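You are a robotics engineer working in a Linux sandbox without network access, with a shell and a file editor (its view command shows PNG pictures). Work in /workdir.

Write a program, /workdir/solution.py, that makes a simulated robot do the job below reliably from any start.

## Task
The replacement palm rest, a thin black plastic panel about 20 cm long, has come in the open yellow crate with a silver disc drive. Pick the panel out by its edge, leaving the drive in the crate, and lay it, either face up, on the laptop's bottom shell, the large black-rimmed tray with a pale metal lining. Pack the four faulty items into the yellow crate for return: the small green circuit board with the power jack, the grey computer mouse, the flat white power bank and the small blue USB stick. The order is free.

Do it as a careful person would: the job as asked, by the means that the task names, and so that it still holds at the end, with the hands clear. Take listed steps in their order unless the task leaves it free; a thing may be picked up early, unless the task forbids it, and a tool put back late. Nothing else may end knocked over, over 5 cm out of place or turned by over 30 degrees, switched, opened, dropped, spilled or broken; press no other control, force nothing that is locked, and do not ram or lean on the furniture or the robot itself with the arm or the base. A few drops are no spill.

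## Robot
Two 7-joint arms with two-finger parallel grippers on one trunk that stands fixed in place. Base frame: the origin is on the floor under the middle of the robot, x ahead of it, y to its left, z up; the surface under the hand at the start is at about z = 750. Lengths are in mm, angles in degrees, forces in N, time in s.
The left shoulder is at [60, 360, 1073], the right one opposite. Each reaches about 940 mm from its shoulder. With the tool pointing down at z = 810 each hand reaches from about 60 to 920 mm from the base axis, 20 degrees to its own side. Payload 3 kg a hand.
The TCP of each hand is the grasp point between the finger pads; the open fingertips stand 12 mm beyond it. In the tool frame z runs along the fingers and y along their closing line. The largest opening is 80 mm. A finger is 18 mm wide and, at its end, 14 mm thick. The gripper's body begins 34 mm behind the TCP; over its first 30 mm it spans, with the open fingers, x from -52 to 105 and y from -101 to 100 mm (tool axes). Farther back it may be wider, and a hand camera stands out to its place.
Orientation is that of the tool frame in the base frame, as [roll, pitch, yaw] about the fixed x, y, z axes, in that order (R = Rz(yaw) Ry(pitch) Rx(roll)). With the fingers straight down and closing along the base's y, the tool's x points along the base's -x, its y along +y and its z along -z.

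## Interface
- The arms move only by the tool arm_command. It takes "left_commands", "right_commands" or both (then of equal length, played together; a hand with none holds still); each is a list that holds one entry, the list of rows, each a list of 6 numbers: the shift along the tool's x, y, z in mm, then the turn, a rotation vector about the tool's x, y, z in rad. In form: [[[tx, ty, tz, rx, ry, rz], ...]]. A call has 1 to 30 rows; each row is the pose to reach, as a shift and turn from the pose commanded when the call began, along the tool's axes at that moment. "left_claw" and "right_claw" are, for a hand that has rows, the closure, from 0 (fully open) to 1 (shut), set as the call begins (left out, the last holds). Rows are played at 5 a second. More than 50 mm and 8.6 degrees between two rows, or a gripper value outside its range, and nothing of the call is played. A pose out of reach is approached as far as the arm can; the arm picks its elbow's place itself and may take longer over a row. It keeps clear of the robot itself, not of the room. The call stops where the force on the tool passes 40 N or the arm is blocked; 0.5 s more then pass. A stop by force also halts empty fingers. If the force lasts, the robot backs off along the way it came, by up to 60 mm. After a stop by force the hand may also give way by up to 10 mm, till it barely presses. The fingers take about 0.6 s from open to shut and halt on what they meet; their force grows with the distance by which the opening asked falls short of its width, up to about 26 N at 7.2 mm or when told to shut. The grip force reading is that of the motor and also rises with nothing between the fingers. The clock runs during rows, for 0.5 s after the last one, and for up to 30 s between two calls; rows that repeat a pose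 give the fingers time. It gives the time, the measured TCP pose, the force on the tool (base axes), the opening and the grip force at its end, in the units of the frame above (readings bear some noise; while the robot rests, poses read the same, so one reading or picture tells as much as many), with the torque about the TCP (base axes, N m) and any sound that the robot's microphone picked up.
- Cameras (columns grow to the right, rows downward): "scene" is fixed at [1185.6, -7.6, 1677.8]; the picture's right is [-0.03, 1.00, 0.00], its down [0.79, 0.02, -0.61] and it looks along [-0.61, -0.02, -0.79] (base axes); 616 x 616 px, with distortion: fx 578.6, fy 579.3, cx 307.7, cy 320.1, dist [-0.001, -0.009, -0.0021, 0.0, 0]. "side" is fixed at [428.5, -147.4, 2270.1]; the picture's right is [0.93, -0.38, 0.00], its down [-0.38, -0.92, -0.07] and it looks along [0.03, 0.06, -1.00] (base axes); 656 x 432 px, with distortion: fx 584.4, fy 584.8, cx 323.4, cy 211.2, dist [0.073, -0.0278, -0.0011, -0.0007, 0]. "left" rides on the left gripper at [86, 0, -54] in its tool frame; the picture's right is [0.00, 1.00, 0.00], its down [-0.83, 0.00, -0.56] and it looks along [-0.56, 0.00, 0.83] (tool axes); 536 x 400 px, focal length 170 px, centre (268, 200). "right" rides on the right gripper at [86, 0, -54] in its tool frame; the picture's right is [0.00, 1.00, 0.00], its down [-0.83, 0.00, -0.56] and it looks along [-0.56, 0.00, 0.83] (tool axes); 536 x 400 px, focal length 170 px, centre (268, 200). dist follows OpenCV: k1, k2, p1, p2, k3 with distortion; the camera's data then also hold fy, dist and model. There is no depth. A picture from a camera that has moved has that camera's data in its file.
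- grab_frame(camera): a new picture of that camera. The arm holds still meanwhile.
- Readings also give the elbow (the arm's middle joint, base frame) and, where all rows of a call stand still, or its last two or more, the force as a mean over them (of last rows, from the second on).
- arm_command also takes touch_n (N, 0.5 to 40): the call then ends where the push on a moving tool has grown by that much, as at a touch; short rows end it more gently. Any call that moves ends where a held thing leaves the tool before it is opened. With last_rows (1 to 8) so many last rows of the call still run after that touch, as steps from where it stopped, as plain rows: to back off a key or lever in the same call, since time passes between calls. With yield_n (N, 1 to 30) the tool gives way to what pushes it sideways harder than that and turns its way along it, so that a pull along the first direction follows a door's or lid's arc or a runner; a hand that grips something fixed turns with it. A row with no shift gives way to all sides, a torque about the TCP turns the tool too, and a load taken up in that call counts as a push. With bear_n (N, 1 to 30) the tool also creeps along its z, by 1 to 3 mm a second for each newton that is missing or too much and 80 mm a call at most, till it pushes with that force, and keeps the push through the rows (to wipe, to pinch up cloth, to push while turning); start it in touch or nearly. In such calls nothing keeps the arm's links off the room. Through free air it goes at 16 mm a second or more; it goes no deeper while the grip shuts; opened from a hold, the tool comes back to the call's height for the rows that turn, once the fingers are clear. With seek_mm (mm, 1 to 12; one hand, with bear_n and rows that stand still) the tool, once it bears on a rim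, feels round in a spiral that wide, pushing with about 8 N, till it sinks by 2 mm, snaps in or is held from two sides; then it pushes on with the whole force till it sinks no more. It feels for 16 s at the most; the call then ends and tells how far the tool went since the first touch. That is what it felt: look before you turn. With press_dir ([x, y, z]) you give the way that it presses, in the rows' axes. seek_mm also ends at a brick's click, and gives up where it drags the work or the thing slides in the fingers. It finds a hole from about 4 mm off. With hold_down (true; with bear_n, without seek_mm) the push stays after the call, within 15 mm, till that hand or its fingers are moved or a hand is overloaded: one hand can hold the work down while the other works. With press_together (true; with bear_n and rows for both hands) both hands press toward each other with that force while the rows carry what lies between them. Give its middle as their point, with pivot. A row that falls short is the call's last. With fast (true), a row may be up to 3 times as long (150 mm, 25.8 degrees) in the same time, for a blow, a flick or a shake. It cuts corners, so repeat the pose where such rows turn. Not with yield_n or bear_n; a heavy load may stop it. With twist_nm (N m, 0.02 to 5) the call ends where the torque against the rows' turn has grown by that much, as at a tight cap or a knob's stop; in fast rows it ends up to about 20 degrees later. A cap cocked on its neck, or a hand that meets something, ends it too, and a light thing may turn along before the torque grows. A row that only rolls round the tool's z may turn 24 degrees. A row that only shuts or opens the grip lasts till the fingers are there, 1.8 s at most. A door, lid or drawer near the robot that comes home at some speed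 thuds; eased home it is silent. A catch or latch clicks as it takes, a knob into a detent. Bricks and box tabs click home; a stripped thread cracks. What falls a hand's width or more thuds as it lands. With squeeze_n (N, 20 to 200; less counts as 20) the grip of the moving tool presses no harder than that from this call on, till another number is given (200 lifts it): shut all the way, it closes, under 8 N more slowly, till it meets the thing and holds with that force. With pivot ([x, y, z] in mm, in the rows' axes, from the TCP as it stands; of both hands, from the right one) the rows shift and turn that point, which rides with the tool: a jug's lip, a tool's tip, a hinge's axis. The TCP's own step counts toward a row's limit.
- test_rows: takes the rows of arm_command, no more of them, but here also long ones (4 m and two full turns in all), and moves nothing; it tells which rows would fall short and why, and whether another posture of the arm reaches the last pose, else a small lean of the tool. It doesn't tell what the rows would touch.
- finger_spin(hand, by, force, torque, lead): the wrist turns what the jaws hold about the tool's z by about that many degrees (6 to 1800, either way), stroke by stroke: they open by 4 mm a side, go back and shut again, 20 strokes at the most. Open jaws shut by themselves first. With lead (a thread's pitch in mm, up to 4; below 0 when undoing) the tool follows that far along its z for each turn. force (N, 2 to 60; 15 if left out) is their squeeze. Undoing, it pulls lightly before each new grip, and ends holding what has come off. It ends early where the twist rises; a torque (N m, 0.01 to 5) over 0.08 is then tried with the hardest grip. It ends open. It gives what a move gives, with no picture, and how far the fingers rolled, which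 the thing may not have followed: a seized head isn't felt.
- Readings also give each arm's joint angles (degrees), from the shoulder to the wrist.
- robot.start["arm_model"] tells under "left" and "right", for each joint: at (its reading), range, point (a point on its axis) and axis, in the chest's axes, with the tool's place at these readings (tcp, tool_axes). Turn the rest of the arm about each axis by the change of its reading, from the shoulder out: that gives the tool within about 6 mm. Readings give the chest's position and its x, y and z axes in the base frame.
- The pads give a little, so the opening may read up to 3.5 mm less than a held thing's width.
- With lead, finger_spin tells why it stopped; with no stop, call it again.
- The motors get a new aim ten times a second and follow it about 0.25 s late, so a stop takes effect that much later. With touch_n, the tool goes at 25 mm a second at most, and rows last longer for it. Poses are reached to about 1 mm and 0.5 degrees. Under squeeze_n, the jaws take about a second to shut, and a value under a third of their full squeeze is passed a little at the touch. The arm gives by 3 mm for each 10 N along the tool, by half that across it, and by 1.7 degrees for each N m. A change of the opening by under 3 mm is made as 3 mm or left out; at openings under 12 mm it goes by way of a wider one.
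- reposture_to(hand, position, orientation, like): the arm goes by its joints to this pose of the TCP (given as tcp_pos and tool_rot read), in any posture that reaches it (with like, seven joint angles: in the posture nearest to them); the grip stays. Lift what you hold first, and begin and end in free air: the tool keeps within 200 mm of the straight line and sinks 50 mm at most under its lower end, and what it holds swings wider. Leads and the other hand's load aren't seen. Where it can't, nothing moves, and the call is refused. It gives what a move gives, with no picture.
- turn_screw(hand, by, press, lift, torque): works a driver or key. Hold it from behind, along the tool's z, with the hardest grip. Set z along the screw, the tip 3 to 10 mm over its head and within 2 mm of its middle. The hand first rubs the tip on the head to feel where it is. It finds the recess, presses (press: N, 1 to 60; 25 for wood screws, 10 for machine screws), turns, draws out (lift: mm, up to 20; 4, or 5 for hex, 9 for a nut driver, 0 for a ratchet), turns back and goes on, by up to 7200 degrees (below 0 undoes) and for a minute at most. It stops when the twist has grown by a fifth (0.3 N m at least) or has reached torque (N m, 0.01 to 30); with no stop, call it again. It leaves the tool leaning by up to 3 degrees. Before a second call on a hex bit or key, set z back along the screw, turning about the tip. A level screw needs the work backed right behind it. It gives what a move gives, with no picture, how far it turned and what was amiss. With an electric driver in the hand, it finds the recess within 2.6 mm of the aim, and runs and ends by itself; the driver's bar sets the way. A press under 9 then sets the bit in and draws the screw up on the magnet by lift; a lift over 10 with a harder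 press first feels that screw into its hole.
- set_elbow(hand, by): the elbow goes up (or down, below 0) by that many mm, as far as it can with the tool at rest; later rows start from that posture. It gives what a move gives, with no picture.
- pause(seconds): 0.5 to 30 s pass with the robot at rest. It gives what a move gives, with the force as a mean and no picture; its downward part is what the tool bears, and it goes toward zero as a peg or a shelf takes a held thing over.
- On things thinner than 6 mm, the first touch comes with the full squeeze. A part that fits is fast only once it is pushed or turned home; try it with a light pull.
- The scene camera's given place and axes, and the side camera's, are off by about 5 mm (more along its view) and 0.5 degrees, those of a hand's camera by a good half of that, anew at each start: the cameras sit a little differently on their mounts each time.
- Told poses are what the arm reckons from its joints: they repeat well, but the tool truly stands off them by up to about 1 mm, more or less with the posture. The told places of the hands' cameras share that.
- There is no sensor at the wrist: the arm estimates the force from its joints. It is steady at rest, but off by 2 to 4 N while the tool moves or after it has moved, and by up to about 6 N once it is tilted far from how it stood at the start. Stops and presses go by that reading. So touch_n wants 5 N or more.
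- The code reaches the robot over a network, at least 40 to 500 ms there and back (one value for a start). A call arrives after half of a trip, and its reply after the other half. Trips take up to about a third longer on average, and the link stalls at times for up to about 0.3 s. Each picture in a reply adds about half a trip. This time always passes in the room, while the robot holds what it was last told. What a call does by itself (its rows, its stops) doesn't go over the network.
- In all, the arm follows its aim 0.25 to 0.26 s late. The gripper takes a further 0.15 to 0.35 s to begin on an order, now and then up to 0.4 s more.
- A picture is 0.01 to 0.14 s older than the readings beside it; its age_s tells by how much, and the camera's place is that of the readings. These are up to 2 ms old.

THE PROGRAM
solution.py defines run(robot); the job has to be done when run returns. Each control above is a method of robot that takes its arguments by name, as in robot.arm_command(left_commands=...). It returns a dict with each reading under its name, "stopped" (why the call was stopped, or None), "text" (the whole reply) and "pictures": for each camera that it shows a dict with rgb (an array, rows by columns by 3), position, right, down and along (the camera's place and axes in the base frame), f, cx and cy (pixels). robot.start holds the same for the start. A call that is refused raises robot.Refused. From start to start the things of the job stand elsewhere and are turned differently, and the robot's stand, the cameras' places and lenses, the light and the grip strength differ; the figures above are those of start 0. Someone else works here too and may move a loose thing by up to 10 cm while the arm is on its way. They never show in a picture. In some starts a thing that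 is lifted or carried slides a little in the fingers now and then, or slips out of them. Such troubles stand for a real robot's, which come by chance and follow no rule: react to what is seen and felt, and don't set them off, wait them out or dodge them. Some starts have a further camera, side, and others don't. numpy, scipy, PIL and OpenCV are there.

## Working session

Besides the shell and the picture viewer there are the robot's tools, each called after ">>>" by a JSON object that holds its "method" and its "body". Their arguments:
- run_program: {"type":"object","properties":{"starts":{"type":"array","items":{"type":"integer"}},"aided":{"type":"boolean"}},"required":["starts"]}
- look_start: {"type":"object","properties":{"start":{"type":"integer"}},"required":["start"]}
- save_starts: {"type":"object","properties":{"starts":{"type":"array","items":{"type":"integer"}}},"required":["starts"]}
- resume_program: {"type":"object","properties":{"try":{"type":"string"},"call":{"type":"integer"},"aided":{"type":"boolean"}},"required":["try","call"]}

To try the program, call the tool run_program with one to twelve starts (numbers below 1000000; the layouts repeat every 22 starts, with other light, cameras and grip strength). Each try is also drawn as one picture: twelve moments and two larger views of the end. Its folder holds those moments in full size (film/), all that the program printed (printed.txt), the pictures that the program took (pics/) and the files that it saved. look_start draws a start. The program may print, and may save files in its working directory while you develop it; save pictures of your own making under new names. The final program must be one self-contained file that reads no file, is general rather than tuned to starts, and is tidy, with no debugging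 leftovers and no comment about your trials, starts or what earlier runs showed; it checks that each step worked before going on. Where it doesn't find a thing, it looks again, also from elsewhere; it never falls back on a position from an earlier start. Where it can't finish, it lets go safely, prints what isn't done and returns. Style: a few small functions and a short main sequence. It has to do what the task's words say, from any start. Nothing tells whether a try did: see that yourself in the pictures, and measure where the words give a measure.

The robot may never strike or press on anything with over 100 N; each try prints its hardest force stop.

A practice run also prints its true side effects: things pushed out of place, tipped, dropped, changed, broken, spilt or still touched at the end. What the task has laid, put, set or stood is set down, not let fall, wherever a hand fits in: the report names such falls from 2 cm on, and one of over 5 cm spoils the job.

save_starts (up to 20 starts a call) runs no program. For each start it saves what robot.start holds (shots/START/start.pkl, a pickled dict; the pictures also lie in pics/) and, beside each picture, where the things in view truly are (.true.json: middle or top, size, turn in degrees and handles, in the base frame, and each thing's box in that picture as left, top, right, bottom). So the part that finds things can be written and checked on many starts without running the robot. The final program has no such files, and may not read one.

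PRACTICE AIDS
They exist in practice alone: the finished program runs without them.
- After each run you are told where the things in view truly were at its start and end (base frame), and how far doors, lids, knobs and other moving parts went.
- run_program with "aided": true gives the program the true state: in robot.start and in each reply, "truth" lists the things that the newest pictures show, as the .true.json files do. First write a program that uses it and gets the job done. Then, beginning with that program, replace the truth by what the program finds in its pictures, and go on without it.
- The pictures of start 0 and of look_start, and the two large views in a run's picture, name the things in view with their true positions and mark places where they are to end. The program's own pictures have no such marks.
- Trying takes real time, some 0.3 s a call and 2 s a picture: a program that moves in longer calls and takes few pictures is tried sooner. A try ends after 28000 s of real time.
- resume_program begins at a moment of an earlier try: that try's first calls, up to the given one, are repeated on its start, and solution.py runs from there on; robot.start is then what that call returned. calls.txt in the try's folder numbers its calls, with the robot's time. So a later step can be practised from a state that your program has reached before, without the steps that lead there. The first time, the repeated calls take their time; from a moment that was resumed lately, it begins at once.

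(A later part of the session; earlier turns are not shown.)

```bash
cd /workdir; cat src/a_geom.py src/b_view.py src/c_find.py
```

```text
"""Lay the palm rest on the laptop shell and pack the four faulty items into the crate.

Lengths are in mm and angles in degrees, in the robot's base frame unless stated otherwise.
A pose is a 4 x 4 matrix; the geometry works on single poses and on arrays of them alike.
"""
import contextlib
import functools
import itertools
from dataclasses import dataclass, field, replace

import cv2
import numpy as np
from numpy.linalg import inv, norm
from scipy import ndimage
from scipy.spatial.transform import Rotation

X, Y, Z = np.eye(3)
TABLE = 750.0


class Setback(Exception):
    """A step did not work."""


class NoWay(Setback):
    """Neither arm can do a step as things stand."""


class Slip(Setback):
    """A thing has left the fingers."""


# ---------------------------------------------------------------- geometry

def unit(v):
    return v / norm(v, axis=-1, keepdims=True)


def grid(*axes):
    return np.stack(np.meshgrid(*axes, indexing='ij'), -1).astype(float)


def combinations(*axes):
    """All combinations of the given values, as one array for each of them."""
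    return grid(*axes).reshape(-1, len(axes)).T


def turn(axis, angle):
    vectors = np.radians(angle)[..., None] * axis
    return Rotation.from_rotvec(vectors.reshape(-1, 3)).as_matrix().reshape(*vectors.shape, 3)


def pose(position=(0, 0, 0), axes=np.eye(3)):
    T = np.zeros((*np.broadcast_shapes(np.shape(position)[:-1], np.shape(axes)[:-2]), 4, 4))
    T[..., :3, :3], T[..., :3, 3], T[..., 3, 3] = axes, position, 1
    return T


def shift(x=0, y=0, z=0):
    return pose(np.stack(np.broadcast_arrays(x, y, z), -1))


def spin(axis, angle):
    return pose(axes=turn(axis, angle))


def raised(T, height):
    """The pose moved straight up to that height, unless it is there already."""
    return shift(z=np.maximum(height - T[..., 2, 3], 0)) @ T


def apply(T, points):
    points = np.asarray(points, float)
    return points @ T[..., :3, :3].swapaxes(-1, -2) + (T[:3, 3] if T.ndim == 2 else T[..., None, :3, 3])


def nudge(step):
    """The pose of a shift and a rotation vector, six numbers in mm and degrees."""
    return pose(step[..., :3], turn(step[..., 3:], 1))


def offset(A, B):
    """The shift and rotation vector that lead from A to B, in A's axes."""
    D = inv(A) @ B
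    turns = Rotation.from_matrix(D[..., :3, :3].reshape(-1, 3, 3)).as_rotvec(degrees=True)
    return np.concatenate([D[..., :3, 3], turns.reshape(D.shape[:-2] + (3,))], -1)


def blend(A, B, count):
    """That many even steps from A to B, along a new axis."""
    return A[..., None, :, :] @ nudge(offset(A, B)[..., None, :] * np.arange(1, count + 1)[:, None] / count)


def path_through(keys, step, angle):
    """The poses on the way through the key poses, at most step mm and angle degrees apart."""
    legs = [keys[0][None]]
    for A, B in zip(keys, keys[1:]):
        legs.append(blend(A, B, int(max(norm(offset(A, B).reshape(2, 3), axis=1) / [step, angle])) + 1))
    return np.concatenate(legs)


def block(low, high, frame=np.eye(4)):
    """A solid between two corners in a frame: the pose of its middle, and its half sizes."""
    return frame @ pose(np.add(low, high) / 2), abs(np.subtract(high, low)) / 2


def clearance(poses, parts, solids):
    """For each pose of a body made of blocks along its axes, its least gap to the solids (by separating axes)."""
    middles, halves = np.array([T[:3, 3] for T, _ in parts]), np.array([half for _, half in parts])
    back, least = inv(poses), np.full(poses.shape[:-2], 50.0)
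    for T, half in solids:
        beyond = abs(apply(inv(T), poses[..., :3, 3])) - half
        near = norm(beyond.clip(0), axis=-1) < norm(abs(middles) + halves, axis=1).max() + least
        local = back[near] @ T
        sides = local[:, :3, :3].swapaxes(1, 2)
        crossed = np.cross(np.eye(3)[:, None], sides[:, None]).reshape(-1, 9, 3)
        axes = unit(np.concatenate([0 * sides + np.eye(3), sides, crossed], 1) + 1e-9)
        gaps = abs(axes @ (local[:, :3, 3:] - middles.T)) - abs(axes) @ halves.T - abs(axes @ local[:, :3, :3]) @ half[:, None]
        least[near] = np.minimum(least[near], gaps.max(1).min(1))
    return least

# ---------------------------------------------------------------- pictures

def edge_of(profile):
    """Where a row of brightness values falls most steeply, to a fraction of a pixel."""
    fall = -np.diff(ndimage.gaussian_filter1d(profile, 0.7))
    i = np.argmax(fall[1:-1]) + 1
    return i + 0.5 + 0.5 * (fall[i - 1] - fall[i + 1]) / min(fall[i - 1] - 2 * fall[i] + fall[i + 1], -1e-6)


def camera_mount(pictures):
    """How a hand's camera sits off its told place, from where it shows the open fingers' black pads."""
    grey = np.max([picture['rgb'] for picture in pictures], 0).mean(2)
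    inner, top = [], []
    for half in (grey[:, 267::-1], grey[:, 268:]):
        column = 45 + int(edge_of(half[255:266, 45:85].mean(0)))
        top.append(228 + edge_of(half[228:266, column + 8:column + 18].mean(1)))
        inner.append(45.5 + edge_of(half[round(top[-1]) + 11:round(top[-1]) + 17, 45:85].mean(0)))
    forward = 106 * (1 - 64.2 / np.mean(inner))
    mount = np.array([(inner[0] - inner[1]) * (106 - forward) / 340,
                      28.5 - (np.mean(top) - 199.5) * (97 - forward) / 170, forward, 0, 0, (top[0] - top[1]) / 3])
    return mount if np.all(abs(mount) < [10, 10, 18, 1, 1, 1.2]) else np.zeros(6)


class View:
    """A picture from a hand camera, with its place and its colours relative to the white bench mat."""

    def __init__(self, picture, mount):
        self.focal, self.centre = picture['f'], np.array([picture['cx'], picture['cy']]) - 0.5
        axes = np.column_stack([picture[k] for k in ('right', 'down', 'along')])
        self.pose = pose(picture['position'], axes) @ nudge(mount)
        self.eye = self.pose[:3, 3]
        rgb = np.asarray(picture['rgb'], np.float32)
        self.clear = np.ones(rgb.shape[:2], np.float32)
        self.clear[314:] = self.clear[238:, 140:212] = self.clear[238:, 324:396] = 0
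        self.clear[270:, 70:212] = self.clear[270:, 324:466] = 0
        flat = (grid(*map(np.arange, rgb.shape[:2]))[..., ::-1] - self.centre) / self.focal
        self.rays = np.dstack([flat, np.ones(rgb.shape[:2])]) @ self.pose[:3, :3].T
        self.ground = self.eye + self.rays * (TABLE - self.eye[2]) / np.minimum(self.rays[..., 2:], -1e-3)
        on_bench = (abs(self.ground[..., 0] - 650) < 450) & (abs(self.ground[..., 1]) < 600) & (self.clear > 0)
        pale = rgb[on_bench & (rgb.min(2) > 0.7 * rgb.max(2))]
        low, high = np.percentile(pale.sum(1), [60, 92])
        self.rgb = rgb / pale[(pale.sum(1) >= low) & (pale.sum(1) <= high)].mean(0)
        self.hue, self.sat, self.light = cv2.split(cv2.cvtColor(cv2.GaussianBlur(self.rgb, None, 0.6), cv2.COLOR_RGB2HSV))
        self.yellow = (abs(self.hue - 45) < 9) & (self.sat > 0.4) & (self.light > 0.15)
        self.dark = (self.light < 0.42) & (self.sat * self.light < 0.08)
        self.black = (self.light < 0.7) & (self.sat * self.light < 0.08) & (ndimage.gaussian_filter(self.rgb @ [0, 1, -1], 1) < 0.015)
        self.grey = (self.light < 0.85) & (self.sat < 0.35) | self.dark
        rimmed = ndimage.binary_fill_holes(cv2.morphologyEx(self.dark.astype(np.uint8), cv2.MORPH_CLOSE, np.ones((13, 13))))
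        self.framed = rimmed & (self.sat < 0.2) | self.dark

    def project(self, points):
        local = (points - self.eye) @ self.pose[:3, :3]
        return self.centre + self.focal * local[..., :2] / np.maximum(local[..., 2:], 1e-3)

    def sample(self, image, points):
        pixels = np.clip(self.project(points), -9, 9999).astype(np.float32)
        rows = pixels.reshape(len(pixels), -1, 2)
        values = cv2.remap(np.asarray(image, np.float32), rows, None, cv2.INTER_LINEAR)
        return values.reshape(pixels.shape[:-1] + image.shape[2:])


# ---------------------------------------------------------------- finding the crate and the panel

# Crate axes: x across, y toward the back wall, origin under its middle on the bench.
CRATE_X, CRATE_Y, CRATE_RIM, CRATE_FRONT, CRATE_FLOOR = 75.0, 117.5, 125.0, 66.0, 4.0
CRATE_CORNERS = np.vstack([grid([-71.5, 71.5], [-115, 115], [0]).reshape(-1, 3),
                           grid([-73.5, 73.5], [-116.3, 116.3], [CRATE_RIM]).reshape(-1, 3)])
CRATE_INSIDE = 70.5
CRATE_WALLS = [([CRATE_INSIDE, -CRATE_Y, 0], [CRATE_X, CRATE_Y, CRATE_RIM]), ([-CRATE_INSIDE, -CRATE_Y, 0], [-CRATE_X, CRATE_Y, CRATE_RIM]),
               ([-CRATE_X, 109, 0], [CRATE_X, CRATE_Y, CRATE_RIM]), ([-CRATE_X, -CRATE_Y, 0], [CRATE_X, -113, CRATE_FRONT + 8])]
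# Panel axes: origin in the middle of the plain face; the other face has lips along -x and +y.
PANEL_X, PANEL_Y, PANEL_THICK, PANEL_LIP = 88.5, 101.3, 9.0, 13.0
PANEL_OUTLINE = np.array([[PANEL_X, -PANEL_Y], [PANEL_X, PANEL_Y], [-46, PANEL_Y], [-PANEL_X, 70], [-PANEL_X, -PANEL_Y]])
PANEL_CORNERS = np.vstack([np.c_[PANEL_OUTLINE, [0] * 5], np.c_[PANEL_OUTLINE, [PANEL_THICK] + [PANEL_LIP] * 4]])
PANEL = [block([-PANEL_X, -PANEL_Y, 0], [PANEL_X, 70, PANEL_THICK]), block([-46, 70, 0], [PANEL_X, PANEL_Y, PANEL_THICK]),
         block([-67, 70, 0], [-46, 86, PANEL_THICK])]
PANEL_LIP_EDGES = np.array([[[85, 94.5, 12], [-45, 94.5, 12]], [[-77.5, 30, 12], [-77.5, -100, 12]]])
PANEL_WINDOW = np.array([[37, -35, 5], [37, 13, 5], [-27, 13, 5], [-27, -35, 5]])[[[0, 1], [1, 2], [2, 3], [3, 0]]]


def border(start, end, outward, count, width=0):
    """Points along an edge, each with the way out of the body and the width of a strip of other colour inside it."""
    return np.c_[np.linspace(start, end, count), np.tile([*unit(np.array(outward, float)), width], (count, 1))]


def crate_depth(crate, view):
    """For each pixel, the depth at which its ray first meets a wall of the crate."""
    start, rays = apply(inv(crate), view.eye), view.rays @ crate[:3, :3]
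    depth = np.full(rays.shape[:2], 1e4)
    for axis, place, top in ((0, -CRATE_X, CRATE_RIM), (0, CRATE_X, CRATE_RIM), (1, CRATE_Y, CRATE_RIM), (1, -CRATE_Y, CRATE_FRONT)):
        far = (place - start[axis]) / (rays[..., axis] + 1e-9)
        hit = start + far[..., None] * rays
        meets = (far > 0) & (abs(hit[..., 1 - axis]) < (CRATE_Y, CRATE_X)[axis]) & (abs(hit[..., 2] - top / 2) < top / 2)
        depth = np.where(meets, np.minimum(far, depth), depth)
    return depth


def border_scores(views, layers, borders, places, turns, reach):
    """For many poses, how well a body's colour lies just inside its borders and the background just outside."""
    axes = turns.as_matrix().transpose(0, 2, 1)
    inner, outer = (places[:, None] + (borders[:, :3] + borders[:, 3:6] * step) @ axes for step in (-reach - borders[:, 6:], reach))
    scores = 0
    for view, layer in zip(views, layers):
        body, _, gap, depth = view.sample(layer, inner).transpose(2, 0, 1)
        seen = (inner - view.eye) @ view.pose[:3, 2] < depth
        scores = scores + (seen * (body * view.sample(layer[..., 1], outer) - gap)).mean(1) / len(views)
    lowest = (places[:, 2:] + axes[..., 2] @ borders[:, :3].T).min(1)
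    return scores - 0.01 * np.maximum(TABLE - 2 - lowest, 0)


def likely_poses(views, layers, borders, poses, spread, tribes=6, start=1.0):
    """Breed the best of many guessed poses, in several tribes; gives each tribe's best, the very best first."""
    random, layers = np.random.default_rng(0), [np.float32(layer) for layer in layers]
    places, turns = poses[:, :3, 3], Rotation.from_matrix(poses[:, :3, :3])
    for scale in np.geomspace(start, 0.12, int(12 * start)):
        scores = border_scores(views, layers, borders, places, turns, 2 + 22 * scale).reshape(tribes, -1)
        best = np.argsort(-scores)[:, :int(5 + 20 * scale)] + np.arange(tribes)[:, None] * scores.shape[1]
        found = [pose(places[i], turns[i].as_matrix()) for i in best[np.argsort(-scores.max(1)), 0]]
        parents = best[:, np.arange(250) % best.shape[1]].ravel()
        steps = random.normal(size=(tribes, 250, 6)) * spread * scale
        steps[:, :best.shape[1]] = 0
        steps = steps.reshape(-1, 6)
        places, turns = places[parents] + steps[:, :3], Rotation.from_rotvec(steps[:, 3:], degrees=True) * turns[parents]
    return found


def silhouette(view, corners):
    """The edges that bound a convex body in a view, as pairs of corners."""
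    hull = cv2.convexHull(view.project(corners).astype(np.float32), returnPoints=False)[:, 0]
    return np.c_[hull, np.roll(hull, -1)]


def edge_steps(view, image, ends, reach):
    """Along straight edges: points, their normals in the picture, and how far off and how strongly the image changes."""
    share = (np.arange(14)[:, None] + 0.5) / 14
    points = (ends[:, :1] * (1 - share) + ends[:, 1:] * share).reshape(-1, 3)
    side = np.repeat(view.project(ends[:, 1]) - view.project(ends[:, 0]), 14, 0)
    normals = unit(side @ [[0, -1], [1, 0]] + 1e-9)
    steps = np.arange(-reach - 1, reach + 1.1, 0.25)
    probes = (view.project(points)[:, None] + steps[:, None] * normals[:, None]).astype(np.float32)
    values = cv2.remap(image, probes, None, cv2.INTER_LINEAR)
    change = norm(values[:, 8:, 1:] - values[:, :-8, 1:], axis=2)
    peak = np.maximum(change - 0.7 * change.max(1, keepdims=True), 0) + 1e-9
    strength = np.clip(change.max(1) / 0.2 - 0.3, 0, 1) * (values[..., 0].min(1) > 0.9)
    return points, normals, peak @ steps[4:-4] / peak.sum(1), strength * np.minimum(norm(side, axis=1) / 70, 1)


def fit_edges(views, images, depths, edges, T, free):
    """Move a body until its edges lie on those in the images; gives the pose and how much edge then fits per view."""
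    moves = np.eye(6)[free]
    for reach in (4, 3, 2, 2, 1.5, 1.5):
        slopes, gaps, weights, nudged = [], [], [], [T @ nudge(move) @ inv(T) for move in moves]
        for view, image, depth in zip(views, images, depths):
            points, normals, gap, strength = edge_steps(view, image, apply(T, edges(view, T)), reach)
            shifts = view.project(np.array([apply(N, points) for N in nudged])) - view.project(points)
            slopes.append((shifts * normals).sum(2).T)
            gaps.append(gap)
            weights.append(strength * ((points - view.eye) @ view.pose[:3, 2] < view.sample(depth, points)))
        slope, gap, weight = map(np.concatenate, (slopes, gaps, weights))
        weight = weight / (1 + (gap / reach) ** 2) ** 2
        T = T @ nudge(np.linalg.solve(slope.T * weight @ slope + 0.05 * np.eye(len(free)), slope.T * weight @ gap) @ moves)
    return T, weight.sum() / len(views)


def crate_edges(view, T):
    ends = CRATE_CORNERS[silhouette(view, apply(T, CRATE_CORNERS))]
    in_front = np.all(ends[..., 1] < 0, 1)
    ends[in_front & np.all(ends[..., 2] > 0, 1)] *= [0.8, 1, CRATE_FRONT / CRATE_RIM]
    return ends[~in_front | np.any(ends[..., 2] > 0, 1)]


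def panel_edges(window, view, T):
    ends = np.vstack([PANEL_CORNERS[silhouette(view, apply(T, PANEL_CORNERS))], *window[:, None]])
    facing = unit(apply(inv(T), view.eye))[2] > 0.4
    return np.vstack([ends, PANEL_LIP_EDGES]) if facing else ends


def fit_crate(views, guess):
    images = [np.dstack([view.clear, 1.5 * np.clip((view.rgb[..., 1] - view.rgb[..., 2]) / view.light.clip(0.1), 0, 0.6)]) for view in views]
    depths = [1e4 * cv2.erode(np.float32(~view.framed), np.ones((5, 5))) for view in views]
    return fit_edges(views, images, depths, crate_edges, guess, [0, 1, 5])


def find_crate(views):
    """The pose and support of the open box whose outline parts yellow from the background in all views."""
    borders = [border([-50, 116, 125], [50, 116, 125], Y + Z, 6), border([-50, 115, 0], [50, 115, 0], Y - Z, 4),
               border([-50, -115, 66], [50, -115, 66], Z - Y, 6)]
    for s in (-1, 1):
        borders += [border([73 * s, -95, 125], [73 * s, 95, 125], s * X + Z, 9), border([72 * s, -95, 0], [72 * s, 95, 0], s * X - Z, 5),
                    border([72 * s, 115, 25], [72 * s, 115, 100], s * X + Y, 3), border([72 * s, -115, 20], [72 * s, -115, 55], s * X - Y, 2)]
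    layers = [np.dstack([view.yellow, ~(view.yellow | view.dark), 0.3 * ~(view.yellow | view.framed), 1e4 * view.clear]) * view.clear[..., None] for view in views]
    random = np.random.default_rng(0)
    poses = pose(random.uniform([200, -400, TABLE], [750, 400, TABLE], (9000, 3)), turn(Z, random.uniform(0, 360, 9000)))
    guesses = likely_poses(views, layers, np.vstack(borders), poses, [14, 14, 0, 0, 0, 10])
    return max((fit_crate(views, guess @ spin(Z, half)) for guess in guesses[:3] for half in (0, 180)), key=lambda fit: fit[1])


def gap_to_crate(crate, panels):
    return abs(clearance(panels, PANEL, [block(low, high, crate) for low, high in CRATE_WALLS]))


def resting_poses(crate, count=60000):
    """Random poses of the panel: lying on the crate's rim, or standing on an edge and leaning on a wall."""
    random = np.random.default_rng(0)
    flat = random.random(count) < 0.05
    tilt, quarter = np.where(flat, 0, random.uniform(35, 90, count)), random.integers(4, size=count)
    yaw = np.where(flat, random.uniform(0, 360, count), 90 * random.integers(4, size=count) + random.normal(0, 12, count))
    turns = Rotation.from_euler('ZXZ', np.c_[yaw, tilt, 90 * quarter], degrees=True)
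    turns = turns * Rotation.from_euler('x', 180 * random.integers(2, size=count), degrees=True)
    height = np.where(flat, CRATE_RIM + 2, np.where(quarter % 2, PANEL_X, PANEL_Y) * np.sin(np.radians(tilt)) + 4)
    places = np.c_[random.uniform(-140, 140, count), random.uniform(-160, 160, count), height]
    poses = crate @ pose(places, turns.as_matrix())
    return poses[np.sort(np.argsort(gap_to_crate(crate, poses))[:count // 4])]


def fit_panel(views, layers, poses, window, merit):
    """From many guesses, the pose and support of the thin plate whose outline parts black from the background in all views."""
    borders = np.vstack([border([88, -82, 5], [88, 82, 5], X, 9), border([-70, -101, 5], [70, -101, 5], -Y, 8),
                         border([-40, 101, 5], [70, 101, 5], Y, 7, 7), border([-88, -82, 5], [-88, 60, 5], -X, 8, 10),
                         border([-75, 80, 5], [-58, 92, 5], Y - X, 2, 8), *(border(A, B, np.cross(Z, B - A), 6)[1:-1] for A, B in window)])
    images, depths = [np.dstack([view.clear, np.sqrt(view.rgb)]) for view in views], [np.float32(layer[..., 3]) for layer in layers]
    edges = functools.partial(panel_edges, window)
    guesses = likely_poses(views, layers, borders, poses, [8, 8, 6, 5, 5, 7])
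    fits = [fit_edges(views, images, depths, edges, guess, range(6)) for guess in guesses]
    for _ in range(2):
        best = max(fits, key=merit)[0]
        twins = np.array([best @ pose(5 * Z) @ spin(Z, yaw) @ spin(X, flip) @ pose(-5 * Z) for yaw in (0, 90, 180, 270) for flip in (0, 180)])
        bred = likely_poses(views, layers, borders, twins, [6, 6, 6, 3, 3, 3], 8, 0.5)
        fits += [fit_edges(views, images, depths, edges, guess, range(6)) for guess in [*twins, *bred, *best @ shift([-8, 8, 0, 0], [0, 0, -8, 8])]]
    return max(fits, key=merit)


def find_panel(views, crate):
    """The pose and support of the panel on, in or at the crate."""
    def merit(fit):
        lowest = apply(fit[0], PANEL_CORNERS)[:, 2].min() - TABLE
        return fit[1] - 0.7 * np.clip(min(abs(lowest - 2), abs(lowest - CRATE_RIM)) - 5, 0, 15) - np.clip(gap_to_crate(crate, fit[0][None])[0] - 8, 0, 15)

    layers = [np.dstack([0.4 * view.framed + 0.6 * view.dark, ~view.framed, 0.5 * ~(view.framed | view.grey), crate_depth(crate, view)])
              * view.clear[..., None] for view in views]
    panel, support = fit_panel(views, layers, resting_poses(crate), PANEL_WINDOW[:0], merit)
    middle = apply(panel, 4.5 * Z)
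    if abs(panel[2, 2]) > 0.996 and abs(middle[2] - TABLE - CRATE_RIM - 4.5) < 7:
        level = Rotation.align_vectors([np.sign(panel[2, 2]) * Z], [panel[:3, 2]])[0].as_matrix() @ panel[:3, :3]
        panel = pose([*middle[:2], TABLE + CRATE_RIM + 4.5], level) @ pose(-4.5 * Z)
    return panel, support


def find_fallen_panel(views, crate, spot):
    """The pose and support of the panel that lies near a spot, flat or tilted on other things."""
    random = np.random.default_rng(0)
    places = random.uniform([-60, -60, TABLE], [60, 60, TABLE + 90], (12000, 3)) + [*spot, 0]
    angles = np.c_[random.uniform(0, 360, 12000), random.normal(0, 18, (12000, 2)) + random.integers(2, size=(12000, 1)) * [0, 180]]
    layers = [np.dstack([view.black, ~view.black, 0.5 * ~view.black, crate_depth(crate, view)]) * view.clear[..., None] for view in views]
    return fit_panel(views, layers, pose(places, Rotation.from_euler('ZYX', angles, degrees=True).as_matrix()), PANEL_WINDOW, lambda fit: fit[1])
```

```bash
cd /workdir; cat src/d_flat.py src/e_arm.py
```

```text
# ---------------------------------------------------------------- finding flat things

@dataclass(frozen=True)
class Shape:
    """A thing as seen from above: a rounded rectangle (x along its length) at some level, and its colour."""
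    name: str
    length: float
    width: float
    height: float
    radius: float
    level: float
    sure: float
    colour: object
    plug: float = 0

    def solid(self, place):
        reach = self.length / 2 + self.plug
        return block([-reach, -self.width / 2, 0], [reach, self.width / 2, self.height], place)


STICK = Shape('USB stick', 46, 18, 9, 3, 8, 0.47, lambda v: (abs(v.hue - 222) < 20) & (v.sat > 0.18), plug=12)
BOARD = Shape('circuit board', 60, 40, 15, 2, 11, 0.35, lambda v: (abs(v.hue - 145) < 35) & (v.sat > 0.18))
BANK = Shape('power bank', 140, 68, 16, 9, 12, 0.7, lambda v: (v.sat < 0.07) * np.clip(v.light * 4 - 2.2, 0, 1))
MOUSE = Shape('mouse', 110, 60, 38, 28, 16, 0.33, lambda v: (abs(v.hue - 205) < 40) & (abs(v.sat - 0.08) < 0.06) & (abs(v.light - 0.66) < 0.24))
SHELL = Shape('shell', 335, 235, 35, 4, 33, 0.4, lambda v: (v.sat < 0.25) & (v.light < 0.9) & (v.dark | (abs(v.hue - 65) < 30) & (v.sat > 0.05)))
DRIVE = Shape('drive', 128, 126, 13, 1, 13, 0.3, lambda v: ~v.dark & ~v.yellow)
PALM_REST = Shape('panel', 202, 177, 9, 6, 9, 0.4, lambda v: v.black)
ITEMS = (STICK, BOARD, BANK, MOUSE)
ON_ITS_SIDE = {STICK: replace(STICK, width=9, height=18, level=14), MOUSE: replace(MOUSE, width=34, height=62, radius=16, level=30)}


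def plane_maps(views, shape, cells):
    """On a plane's cells: edge directions (as doubled angles, so that their sign drops out) and the shape's colour."""
    sums, weight, size = 0, 1e-3, norm(cells[1, 0] - cells[0, 0])
    for view in views:
        rgb = cv2.GaussianBlur(view.sample(np.sqrt(view.rgb), cells), None, max(1.5 / size, 0.6))
        down, across = np.gradient(rgb, size, axis=(0, 1))
        doubled = np.dstack([(down ** 2 - across ** 2).sum(2), 2 * (down * across).sum(2)])
        power = (down ** 2 + across ** 2).sum(2)
        clear = cv2.erode(view.sample(view.clear, cells), np.ones((5, 5)))
        rays = cells - view.eye
        trust = clear * (abs(unit(rays) @ unit(np.cross(cells[1, 0] - cells[0, 0], cells[0, 1] - cells[0, 0]))) * 400 / norm(rays, axis=2)) ** 3
        faint = 0.002 if shape is BANK else 0.012
        sums = sums + trust[..., None] * np.dstack([doubled / (power + faint ** 2)[..., None], view.sample(shape.colour(view), cells)])
        weight = weight + trust
    return np.float32(sums / weight[..., None])


def templates(shape, angle, size):
    """The shape, turned by angle, on cells of the given size: its outline's doubled normals, and its area."""
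    half = int(np.hypot(shape.length, shape.width) / 2 / size) + 3
    local = size * grid(*[np.arange(-half, half + 1)] * 2) @ turn(Z, angle)[:2, :2]
    beyond = abs(local) - [shape.length / 2 - shape.radius, shape.width / 2 - shape.radius]
    distance = norm(beyond.clip(0), axis=2) + beyond.max(2).clip(None, 0) - shape.radius
    down, across = np.gradient(distance, size)
    line, area = np.exp(-0.5 * (distance / max(0.6 * size, 1.2)) ** 2), distance < -2
    return np.float32(np.dstack([down ** 2 - across ** 2, 2 * down * across]) * (line / line.sum())[..., None]), np.float32(area / area.sum())


def match_shape(views, shape, plane, span, size, angles, allowed=None):
    """The best place for the shape within span of a plane's origin; gives its pose on the plane and a score up to 1."""
    margin = int(np.hypot(shape.length, shape.width) / 2 / size) + 3
    axes = [size * np.arange(-int(half / size) - margin, int(half / size) + margin + 1) for half in span]
    cells = grid(*axes, [0])[:, :, 0]
    maps = plane_maps(views, shape, apply(plane, cells + shape.level * Z))
    cells, best = cells[margin:-margin, margin:-margin], (None, -1)
    mask = 1 if allowed is None else allowed(apply(plane, cells))
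    for angle in angles:
        line, area = templates(shape, angle, size)
        edge = cv2.matchTemplate(np.ascontiguousarray(maps[..., :2]), line, cv2.TM_CCORR)
        score = mask * edge.clip(0) * cv2.matchTemplate(np.ascontiguousarray(maps[..., 2]), area, cv2.TM_CCORR).clip(0, 0.8) / 0.8
        if score.max() > best[1]:
            best = plane @ pose(cells[np.unravel_index(score.argmax(), score.shape)], turn(Z, angle)), score.max()
    return best


def find_shape(views, shape, plane, span, allowed=None, angles=range(0, 180, 5)):
    rough, _ = match_shape(views, shape, plane, span, 2.0 if shape.length < 100 else 3.0, angles, allowed)
    return match_shape(views, shape, rough, (8, 8), 1.0, np.arange(-5, 5.1, 1))


def find_lying(views, shape, plane, span, allowed=None):
    """The likeliest place of a thing that lies flat or on its side; with the score and the shape that it has there."""
    lies = [shape, ON_ITS_SIDE[shape]] if shape in ON_ITS_SIDE else [shape]
    find = find_flat_panel if shape is PALM_REST else find_shape
    return max(((*find(views, lie, plane, span, allowed), lie) for lie in lies), key=lambda found: found[1])


def find_flat_panel(views, shape, plane, span, allowed):
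    """The best place near a plane's origin, on the bench or on the shell, for a black frame with a window; and its score."""
    best, around = (None, -1), 3 * grid(*[np.arange(-50, 51)] * 2)
    cells = grid(*[np.arange(-half - 150, half + 151, 3) for half in span], [0])[:, :, 0]
    for floor in (plane, shift(z=29) @ plane):
        black = np.ascontiguousarray(plane_maps(views, shape, apply(floor, cells + shape.level * Z))[..., 2])
        places = cells[50:-50, 50:-50]
        for angle in range(0, 180, 3):
            local = abs(around @ turn(Z, angle)[:2, :2])
            window, hole, plate, edge, margin = (np.all(local < half, 2) for half in ([21, 28], [27, 35], [96, 83], [102, 89], [114, 101]))
            within, frame, outside = (cv2.matchTemplate(black, np.float32(part / part.sum()), cv2.TM_CCORR) for part in (window, plate & ~hole, margin & ~edge))
            score = allowed(apply(floor, places)) * frame ** 3 * (1 - 0.5 * within) * (1 - 0.5 * outside)
            if score.max() > best[1]:
                best = floor @ pose(places[np.unravel_index(score.argmax(), score.shape)], turn(Z, angle)), score.max()
    return best

# ---------------------------------------------------------------- the arms

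DOWN = spin(Y, 180)  # fingers down, closing along y, the camera toward -x
BENCH = block([-400, -1500, 600], [1500, 1500, TABLE])
LINK = [block([-55] * 3, [55] * 3)]
CLEAR, HOVER, HIGH, WRIST_REACH = 920, 980, 1120, 685


def hand(opening):
    """The gripper, its camera and the wrist as blocks in the tool's frame."""
    parts = [block([-22, -102, -60], [22, 102, -34]), block([-31, -102, -100], [31, 102, -50]), block([-45, -45, -290], [45, 45, -105]),
             block([-52, -20, -87], [0, 20, -45]), block([75, -20, -100], [110, 20, -50]),
             block([0, -15, -105], [52, 15, -83]), block([52, -15, -105], [75, 15, -75])]
    for side in (-1, 1):
        parts += [block([-9, side * opening / 2, -8], [9, side * (opening / 2 + 15), 12]),
                  block([-10, side * (opening / 2 + 4), -34], [10, side * (opening / 2 + 27), -8])]
    return parts


class Chain:
    """The kinematics of one arm."""

    def __init__(self, start, name):
        model, chest = start['arm_model'][name], pose(start['chest position'], np.transpose(start['chest axes']))
        self.zero, (self.low, self.high) = np.array(model['at']), np.transpose(model['range'])
        self.points, self.axes = apply(chest, model['point']), unit(model['axis'] @ chest[:3, :3].T)
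        self.tool = chest @ pose(model['tcp'], np.transpose(model['tool_axes']))
        self.side = side = np.sign(self.points[0, 1])
        self.robot = [block([-220, -30, 700], [-160, 40, 2000]), block([-20, -side * 290, 700], [130, -side * 430, 1000]),
                      block([-40, -side * 250, 1000], [160, -side * 470, 1450]), block([160, -side * 450, 1220], [450, -side * 700, 1600])]
        self.pedestal = block([-20, side * 280, 700], [140, side * 440, 1150])

    def forward(self, joints):
        """The tool's pose, and a point on each joint's axis and that axis."""
        links = pose(self.points) @ spin(self.axes, joints - self.zero) @ pose(-self.points)
        for j in range(1, 7):
            links[..., j, :, :] = links[..., j - 1, :, :] @ links[..., j, :, :]
        points, axes = ((links[..., :3, :3] @ vectors[..., None])[..., 0] for vectors in (self.points, self.axes))
        return links[..., 6, :, :] @ self.tool, points + links[..., :3, 3], axes

    def lift(self, joints, rise):
        """The shift that takes the hand up by that much, and as far toward the shoulder as the arm's reach then demands."""
        points, rise = self.forward(joints)[1], np.maximum(rise, 0)
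        arm = points[4] - points[1]
        beyond = (norm(arm[:2]) - np.sqrt(WRIST_REACH ** 2 - (arm[2] + rise) ** 2)).clip(0)
        return pose(np.multiply.outer(rise, Z) - np.multiply.outer(beyond, unit(arm * [1, 1, 0])))

    def step(self, joints, target, pull=0):
        """The least change of the joints toward a pose, with a pull away from their limits where the pose leaves it free."""
        tool, points, axes = self.forward(joints)
        turns = np.cross(tool[..., :3, :3], target[..., :3, :3], axis=-2).sum(-1) / 2
        error = np.degrees(np.concatenate([(target - tool)[..., :3, 3] / 300, turns], -1))[..., None]
        slopes = np.concatenate([np.cross(axes, tool[..., None, :3, 3] - points) / 300, axes], -1)
        jacobian = slopes.swapaxes(-1, -2)
        drift = -pull * ((2 * joints - self.high - self.low) / (self.high - self.low))[..., None] ** 3
        change = drift + slopes @ np.linalg.solve(jacobian @ slopes + 1e-3 * np.eye(6), error - jacobian @ drift)
        return np.clip(joints + change[..., 0].clip(-30, 30), self.low, self.high)

    def postures(self, targets):
        """For each pose, several attempts at joint angles that reach it."""
        joints = self.zero + np.random.default_rng(0).uniform(-1, 1, (12, 7)) * [50, 30, 50, 15, 130, 60, 150]
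        joints = joints.clip(self.low, self.high)
        for target in np.moveaxis(blend(self.forward(joints)[0], targets[:, None], 14), 2, 0):
            joints = self.step(joints + 0 * target[..., 0, :1], target, 8)
        return self.step(self.step(joints, targets[:, None]), targets[:, None])

    def strain(self, joints, paths, solids):
        """How awkward it is to follow each path from its joint angles, infinite if it can't be done; and the last angles."""
        track = []
        for target in paths.swapaxes(0, 1):
            joints = self.step(self.step(joints, target), target)
            track.append(joints)
        track = np.stack(track, 1)
        tools, points, axes = self.forward(track)
        margin = np.minimum(track - self.low - [0, 0, 0, 15, 0, 42, 0], self.high - track).min((1, 2))
        able = (margin > 8) & (abs(tools - paths)[..., :3, :].max((1, 2, 3)) < 1)
        elbow, wrist, bulge = points[able, ::2, 3], points[able, ::2, 4], -70 * self.side * axes[able, ::2, 5]
        forearm = 0.75 * wrist + 0.25 * elbow
        links = pose(np.stack([wrist, wrist + bulge, forearm, forearm + bulge, 0.5 * (wrist + elbow), elbow], -2))
        room = np.full(len(paths), -1.0)
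        room[able] = np.minimum.reduce([clearance(links, LINK, solids + self.robot).min((1, 2)),
                                        clearance(links[:, :, 0], LINK, [self.pedestal]).min(1),
                                        clearance(tools[able, ::2], hand(80), self.robot + [self.pedestal]).min(1)])
        travel = abs(np.diff(track, axis=1)).max(2)
        cost = 0.5 * (28 - margin).clip(0) + 0.3 * (50 - room) + 0.02 * travel.sum(1) + (travel - 14).clip(0).sum(1)
        cost += 0.03 * (1250 - points[:, :, 3, 2].min(1)).clip(0) + 0.2 * (abs(track[..., 2]).max(1) - 60).clip(0)
        return np.where(room > 10, cost, np.inf), joints


class Arm:
    """One arm of the robot, with its gripper and its camera."""

    def __init__(self, robot, name):
        self.robot, self.name, self.state = robot, name, robot.start
        self.chain, self.mount = Chain(robot.start, name), np.zeros(6)
        self.side, self.other, self.way_back, self.claw, self.doubt = self.chain.side, None, None, 80, 0

    def reading(self, key):
        return np.array(self.state[f'{self.name}_{key}'])

    @property
    def pose(self):
        return pose(self.reading('tcp_pos'), Rotation.from_euler('xyz', self.reading('tool_rot'), degrees=True).as_matrix())

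    @property
    def width(self):
        return float(self.reading('gripper_width'))

    def command(self, poses, claw=None, **options):
        if claw is not None:
            self.claw, options[f'{self.name}_claw'] = claw, 1 - claw / 80
        rows = offset(self.pose, poses) * np.repeat([1, np.radians(1)], 3)
        self.state = self.robot.arm_command(**{f'{self.name}_commands': [rows.tolist()]}, **options)

    def follow(self, keys, step=35, angle=7, **options):
        """Move through the poses; it is a setback to be stopped or to fall short."""
        path = path_through([self.pose, *keys], step, angle)[1:]
        for poses in np.array_split(path, 1 + len(path) // 25):
            self.command(poses, **options)
            if self.state['stopped']:
                kind = Slip if 'left the tool' in self.state['stopped'] else Setback
                raise kind(f"the {self.name} arm was stopped: {self.state['stopped']}")
            if np.any(abs(offset(self.pose, poses[-1])) > [8, 8, 8, 4, 4, 4]):
                raise Setback(f'the {self.name} arm fell short')

    def nearest(self, path):
        return norm(offset(path, self.pose), axis=1).argmin()

    def feel(self, keys):
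        """Move gently through the poses; tells whether the hand touched something, twice in one place."""
        path, stops = path_through([self.pose, *keys], 8, 3), []
        while len(stops) < 2 or len(stops) < 6 and norm(offset(*stops[-2:])) > 2.5:
            try:
                self.follow(path[min(self.nearest(path) + 1, len(path) - 1):], 12, 5, touch_n=6)
                return False
            except Setback:
                if 'as was asked' not in (self.state['stopped'] or ''):
                    raise
                stops.append(self.pose)
        return True

    def grip(self, opening):
        """Open or shut the fingers to that width; gives the width that they come to."""
        self.command(np.array([self.pose] * 6), claw=opening)
        return self.width

    def lifted(self, height):
        return self.chain.lift(self.reading('joint angles'), height - self.pose[2, 3]) @ self.pose

    def ratings(self, paths, solids):
        """For each path: the cost of the arm's best way to it and along it, and the posture to take, if it needs a new one."""
        count, joints = len(paths), self.reading('joint angles')
        top = self.lifted(paths[:, 0, 2, 3])
        ways = np.concatenate([blend(self.pose, top, 8), blend(top, paths[:, 0], 24)], 1)
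        detour, arrivals = self.chain.strain(np.tile(joints, (count, 1)), ways, [])
        postures = np.concatenate([arrivals[:, None], self.chain.postures(paths[:, 0])], 1)
        cost = np.c_[0.3 * detour, 8 + 0.03 * abs(postures[:, 1:] - joints).max(2)]
        able = np.isfinite(cost) & (abs(self.chain.forward(postures)[0] - paths[:, :1]).max((2, 3)) < 1)
        cost[~able] = np.inf
        cost[able] += self.chain.strain(postures[able], paths[np.nonzero(able)[0]], solids)[0]
        return [(row.min(), options[row.argmin()] if row.argmin() else None) for row, options in zip(cost, postures)]

    def travel(self, target, posture):
        """Go high over the bench to a pose: straight, or by way of a new posture."""
        high = target if posture is None else self.chain.lift(posture, max(70, HIGH - target[2, 3])) @ target
        if high[2, 3] > self.pose[2, 3] + 3:
            self.follow([self.lifted(high[2, 3])])
        if posture is not None:
            angles = Rotation.from_matrix(high[:3, :3]).as_euler('xyz', degrees=True)
            try:
                self.state = self.robot.reposture_to(hand=self.name, position=high[:3, 3].tolist(), orientation=angles.tolist(), like=posture.tolist())
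            except self.robot.Refused as refusal:
                raise Setback(f'the {self.name} arm has no way: {refusal}')
        self.follow([target])

    def park(self):
        rest = shift(330, self.side * 570, 1240) @ DOWN
        if norm(offset(self.pose, rest)) > 10:
            self.travel(rest, self.ratings(rest[None, None], [])[0][1])

    def let_go(self):
        """Set down whatever the hand holds, back along its way or else straight below, and draw the hand clear."""
        holding = self.claw < 80 and self.grip(self.claw) > self.claw + 4
        if holding:
            back = [shift(z=TABLE + 15 - self.pose[2, 3]) @ self.pose] if self.way_back is None else self.way_back[self.nearest(self.way_back):]
            with contextlib.suppress(Setback):
                self.follow([self.pose, *back[:-1]], 25)
                self.feel(back[-1:])
            self.grip(min(self.width + 16, 80))
        if holding or self.pose[2, 3] < CLEAR:
            self.follow([self.pose @ shift(z=-15), raised(self.pose @ shift(z=-15), CLEAR)], 20)
        if self.claw < 80:
            self.grip(80)

    def picture(self):
        return self.robot.grab_frame(camera=self.name)['pictures'][self.name]

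    def view(self):
        return View(self.picture(), self.mount)


def evened(paths):
    """Paths of different lengths as one array, each held at its end."""
    length = max(map(len, paths))
    return np.array([path[np.arange(length).clip(0, len(path) - 1)] for path in paths])


def best_ways(arms, paths, costs, solids, sequel=None):
    """The paths that one of the arms can follow, as (cost, number of the path, arm), the best first;
    sequel gives the cost of what that arm then has to do."""
    ways, order = [], [n for n in np.argsort(costs) if np.isfinite(costs[n])]
    while order and not (ways and ways[0][0] < costs[order[0]] + 8):
        batch, order = order[:24], order[24:]
        for arm in arms:
            ratings = arm.ratings(evened([paths[n] for n in batch]), solids)
            ways += [(costs[n] + cost + (sequel(arm, n) if sequel else 0), n, arm) for n, (cost, _) in zip(batch, ratings) if np.isfinite(cost)]
        ways = sorted((way for way in ways if np.isfinite(way[0])), key=lambda way: way[0])
    return ways


def approach(arms, paths, costs, solids, sequel=None):
    """Bring an arm to the beginning of the best path that it can follow; gives the arm and the number of the path."""
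    costs = costs + arms[0].doubt * np.random.default_rng(arms[0].doubt).random(len(costs))
    for _, n, arm in best_ways(arms, paths, costs, solids, sequel)[:6]:
        arm.other.park()
        try:
            arm.travel(paths[n][0], arm.ratings(paths[n][None], solids)[0][1])
            if np.isfinite(arm.chain.strain(arm.reading('joint angles')[None], paths[n][None], solids)[0][0]):
                return arm, n
        except Setback:
            if arm.state['stopped']:
                raise
    raise NoWay('no arm can get there')


def viewpoints(target, distance, elevation, azimuth):
    """Tool poses whose camera looks at the target from that distance, that far down and in that direction."""
    aim = pose(target) @ spin(Z, azimuth) @ spin(Y, np.asarray(elevation) - 56.0) @ DOWN
    return aim @ pose(-distance * np.array([-0.56, 0, 0.83]) - [86, 0, -54])


def aim(arm, target, distance, elevation, azimuth):
    """Point the arm's camera at the target, as nearly in the given way as the arm can."""
    more, aside = combinations([0, -10, 8, -20, -28], [0, -20, 20, -45, 45])
    poses = raised(viewpoints(target, distance, elevation + more, azimuth + aside), 990)
    approach([arm], poses[:, None], 0.6 * abs(more) + 0.4 * abs(aside), [BENCH])
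```

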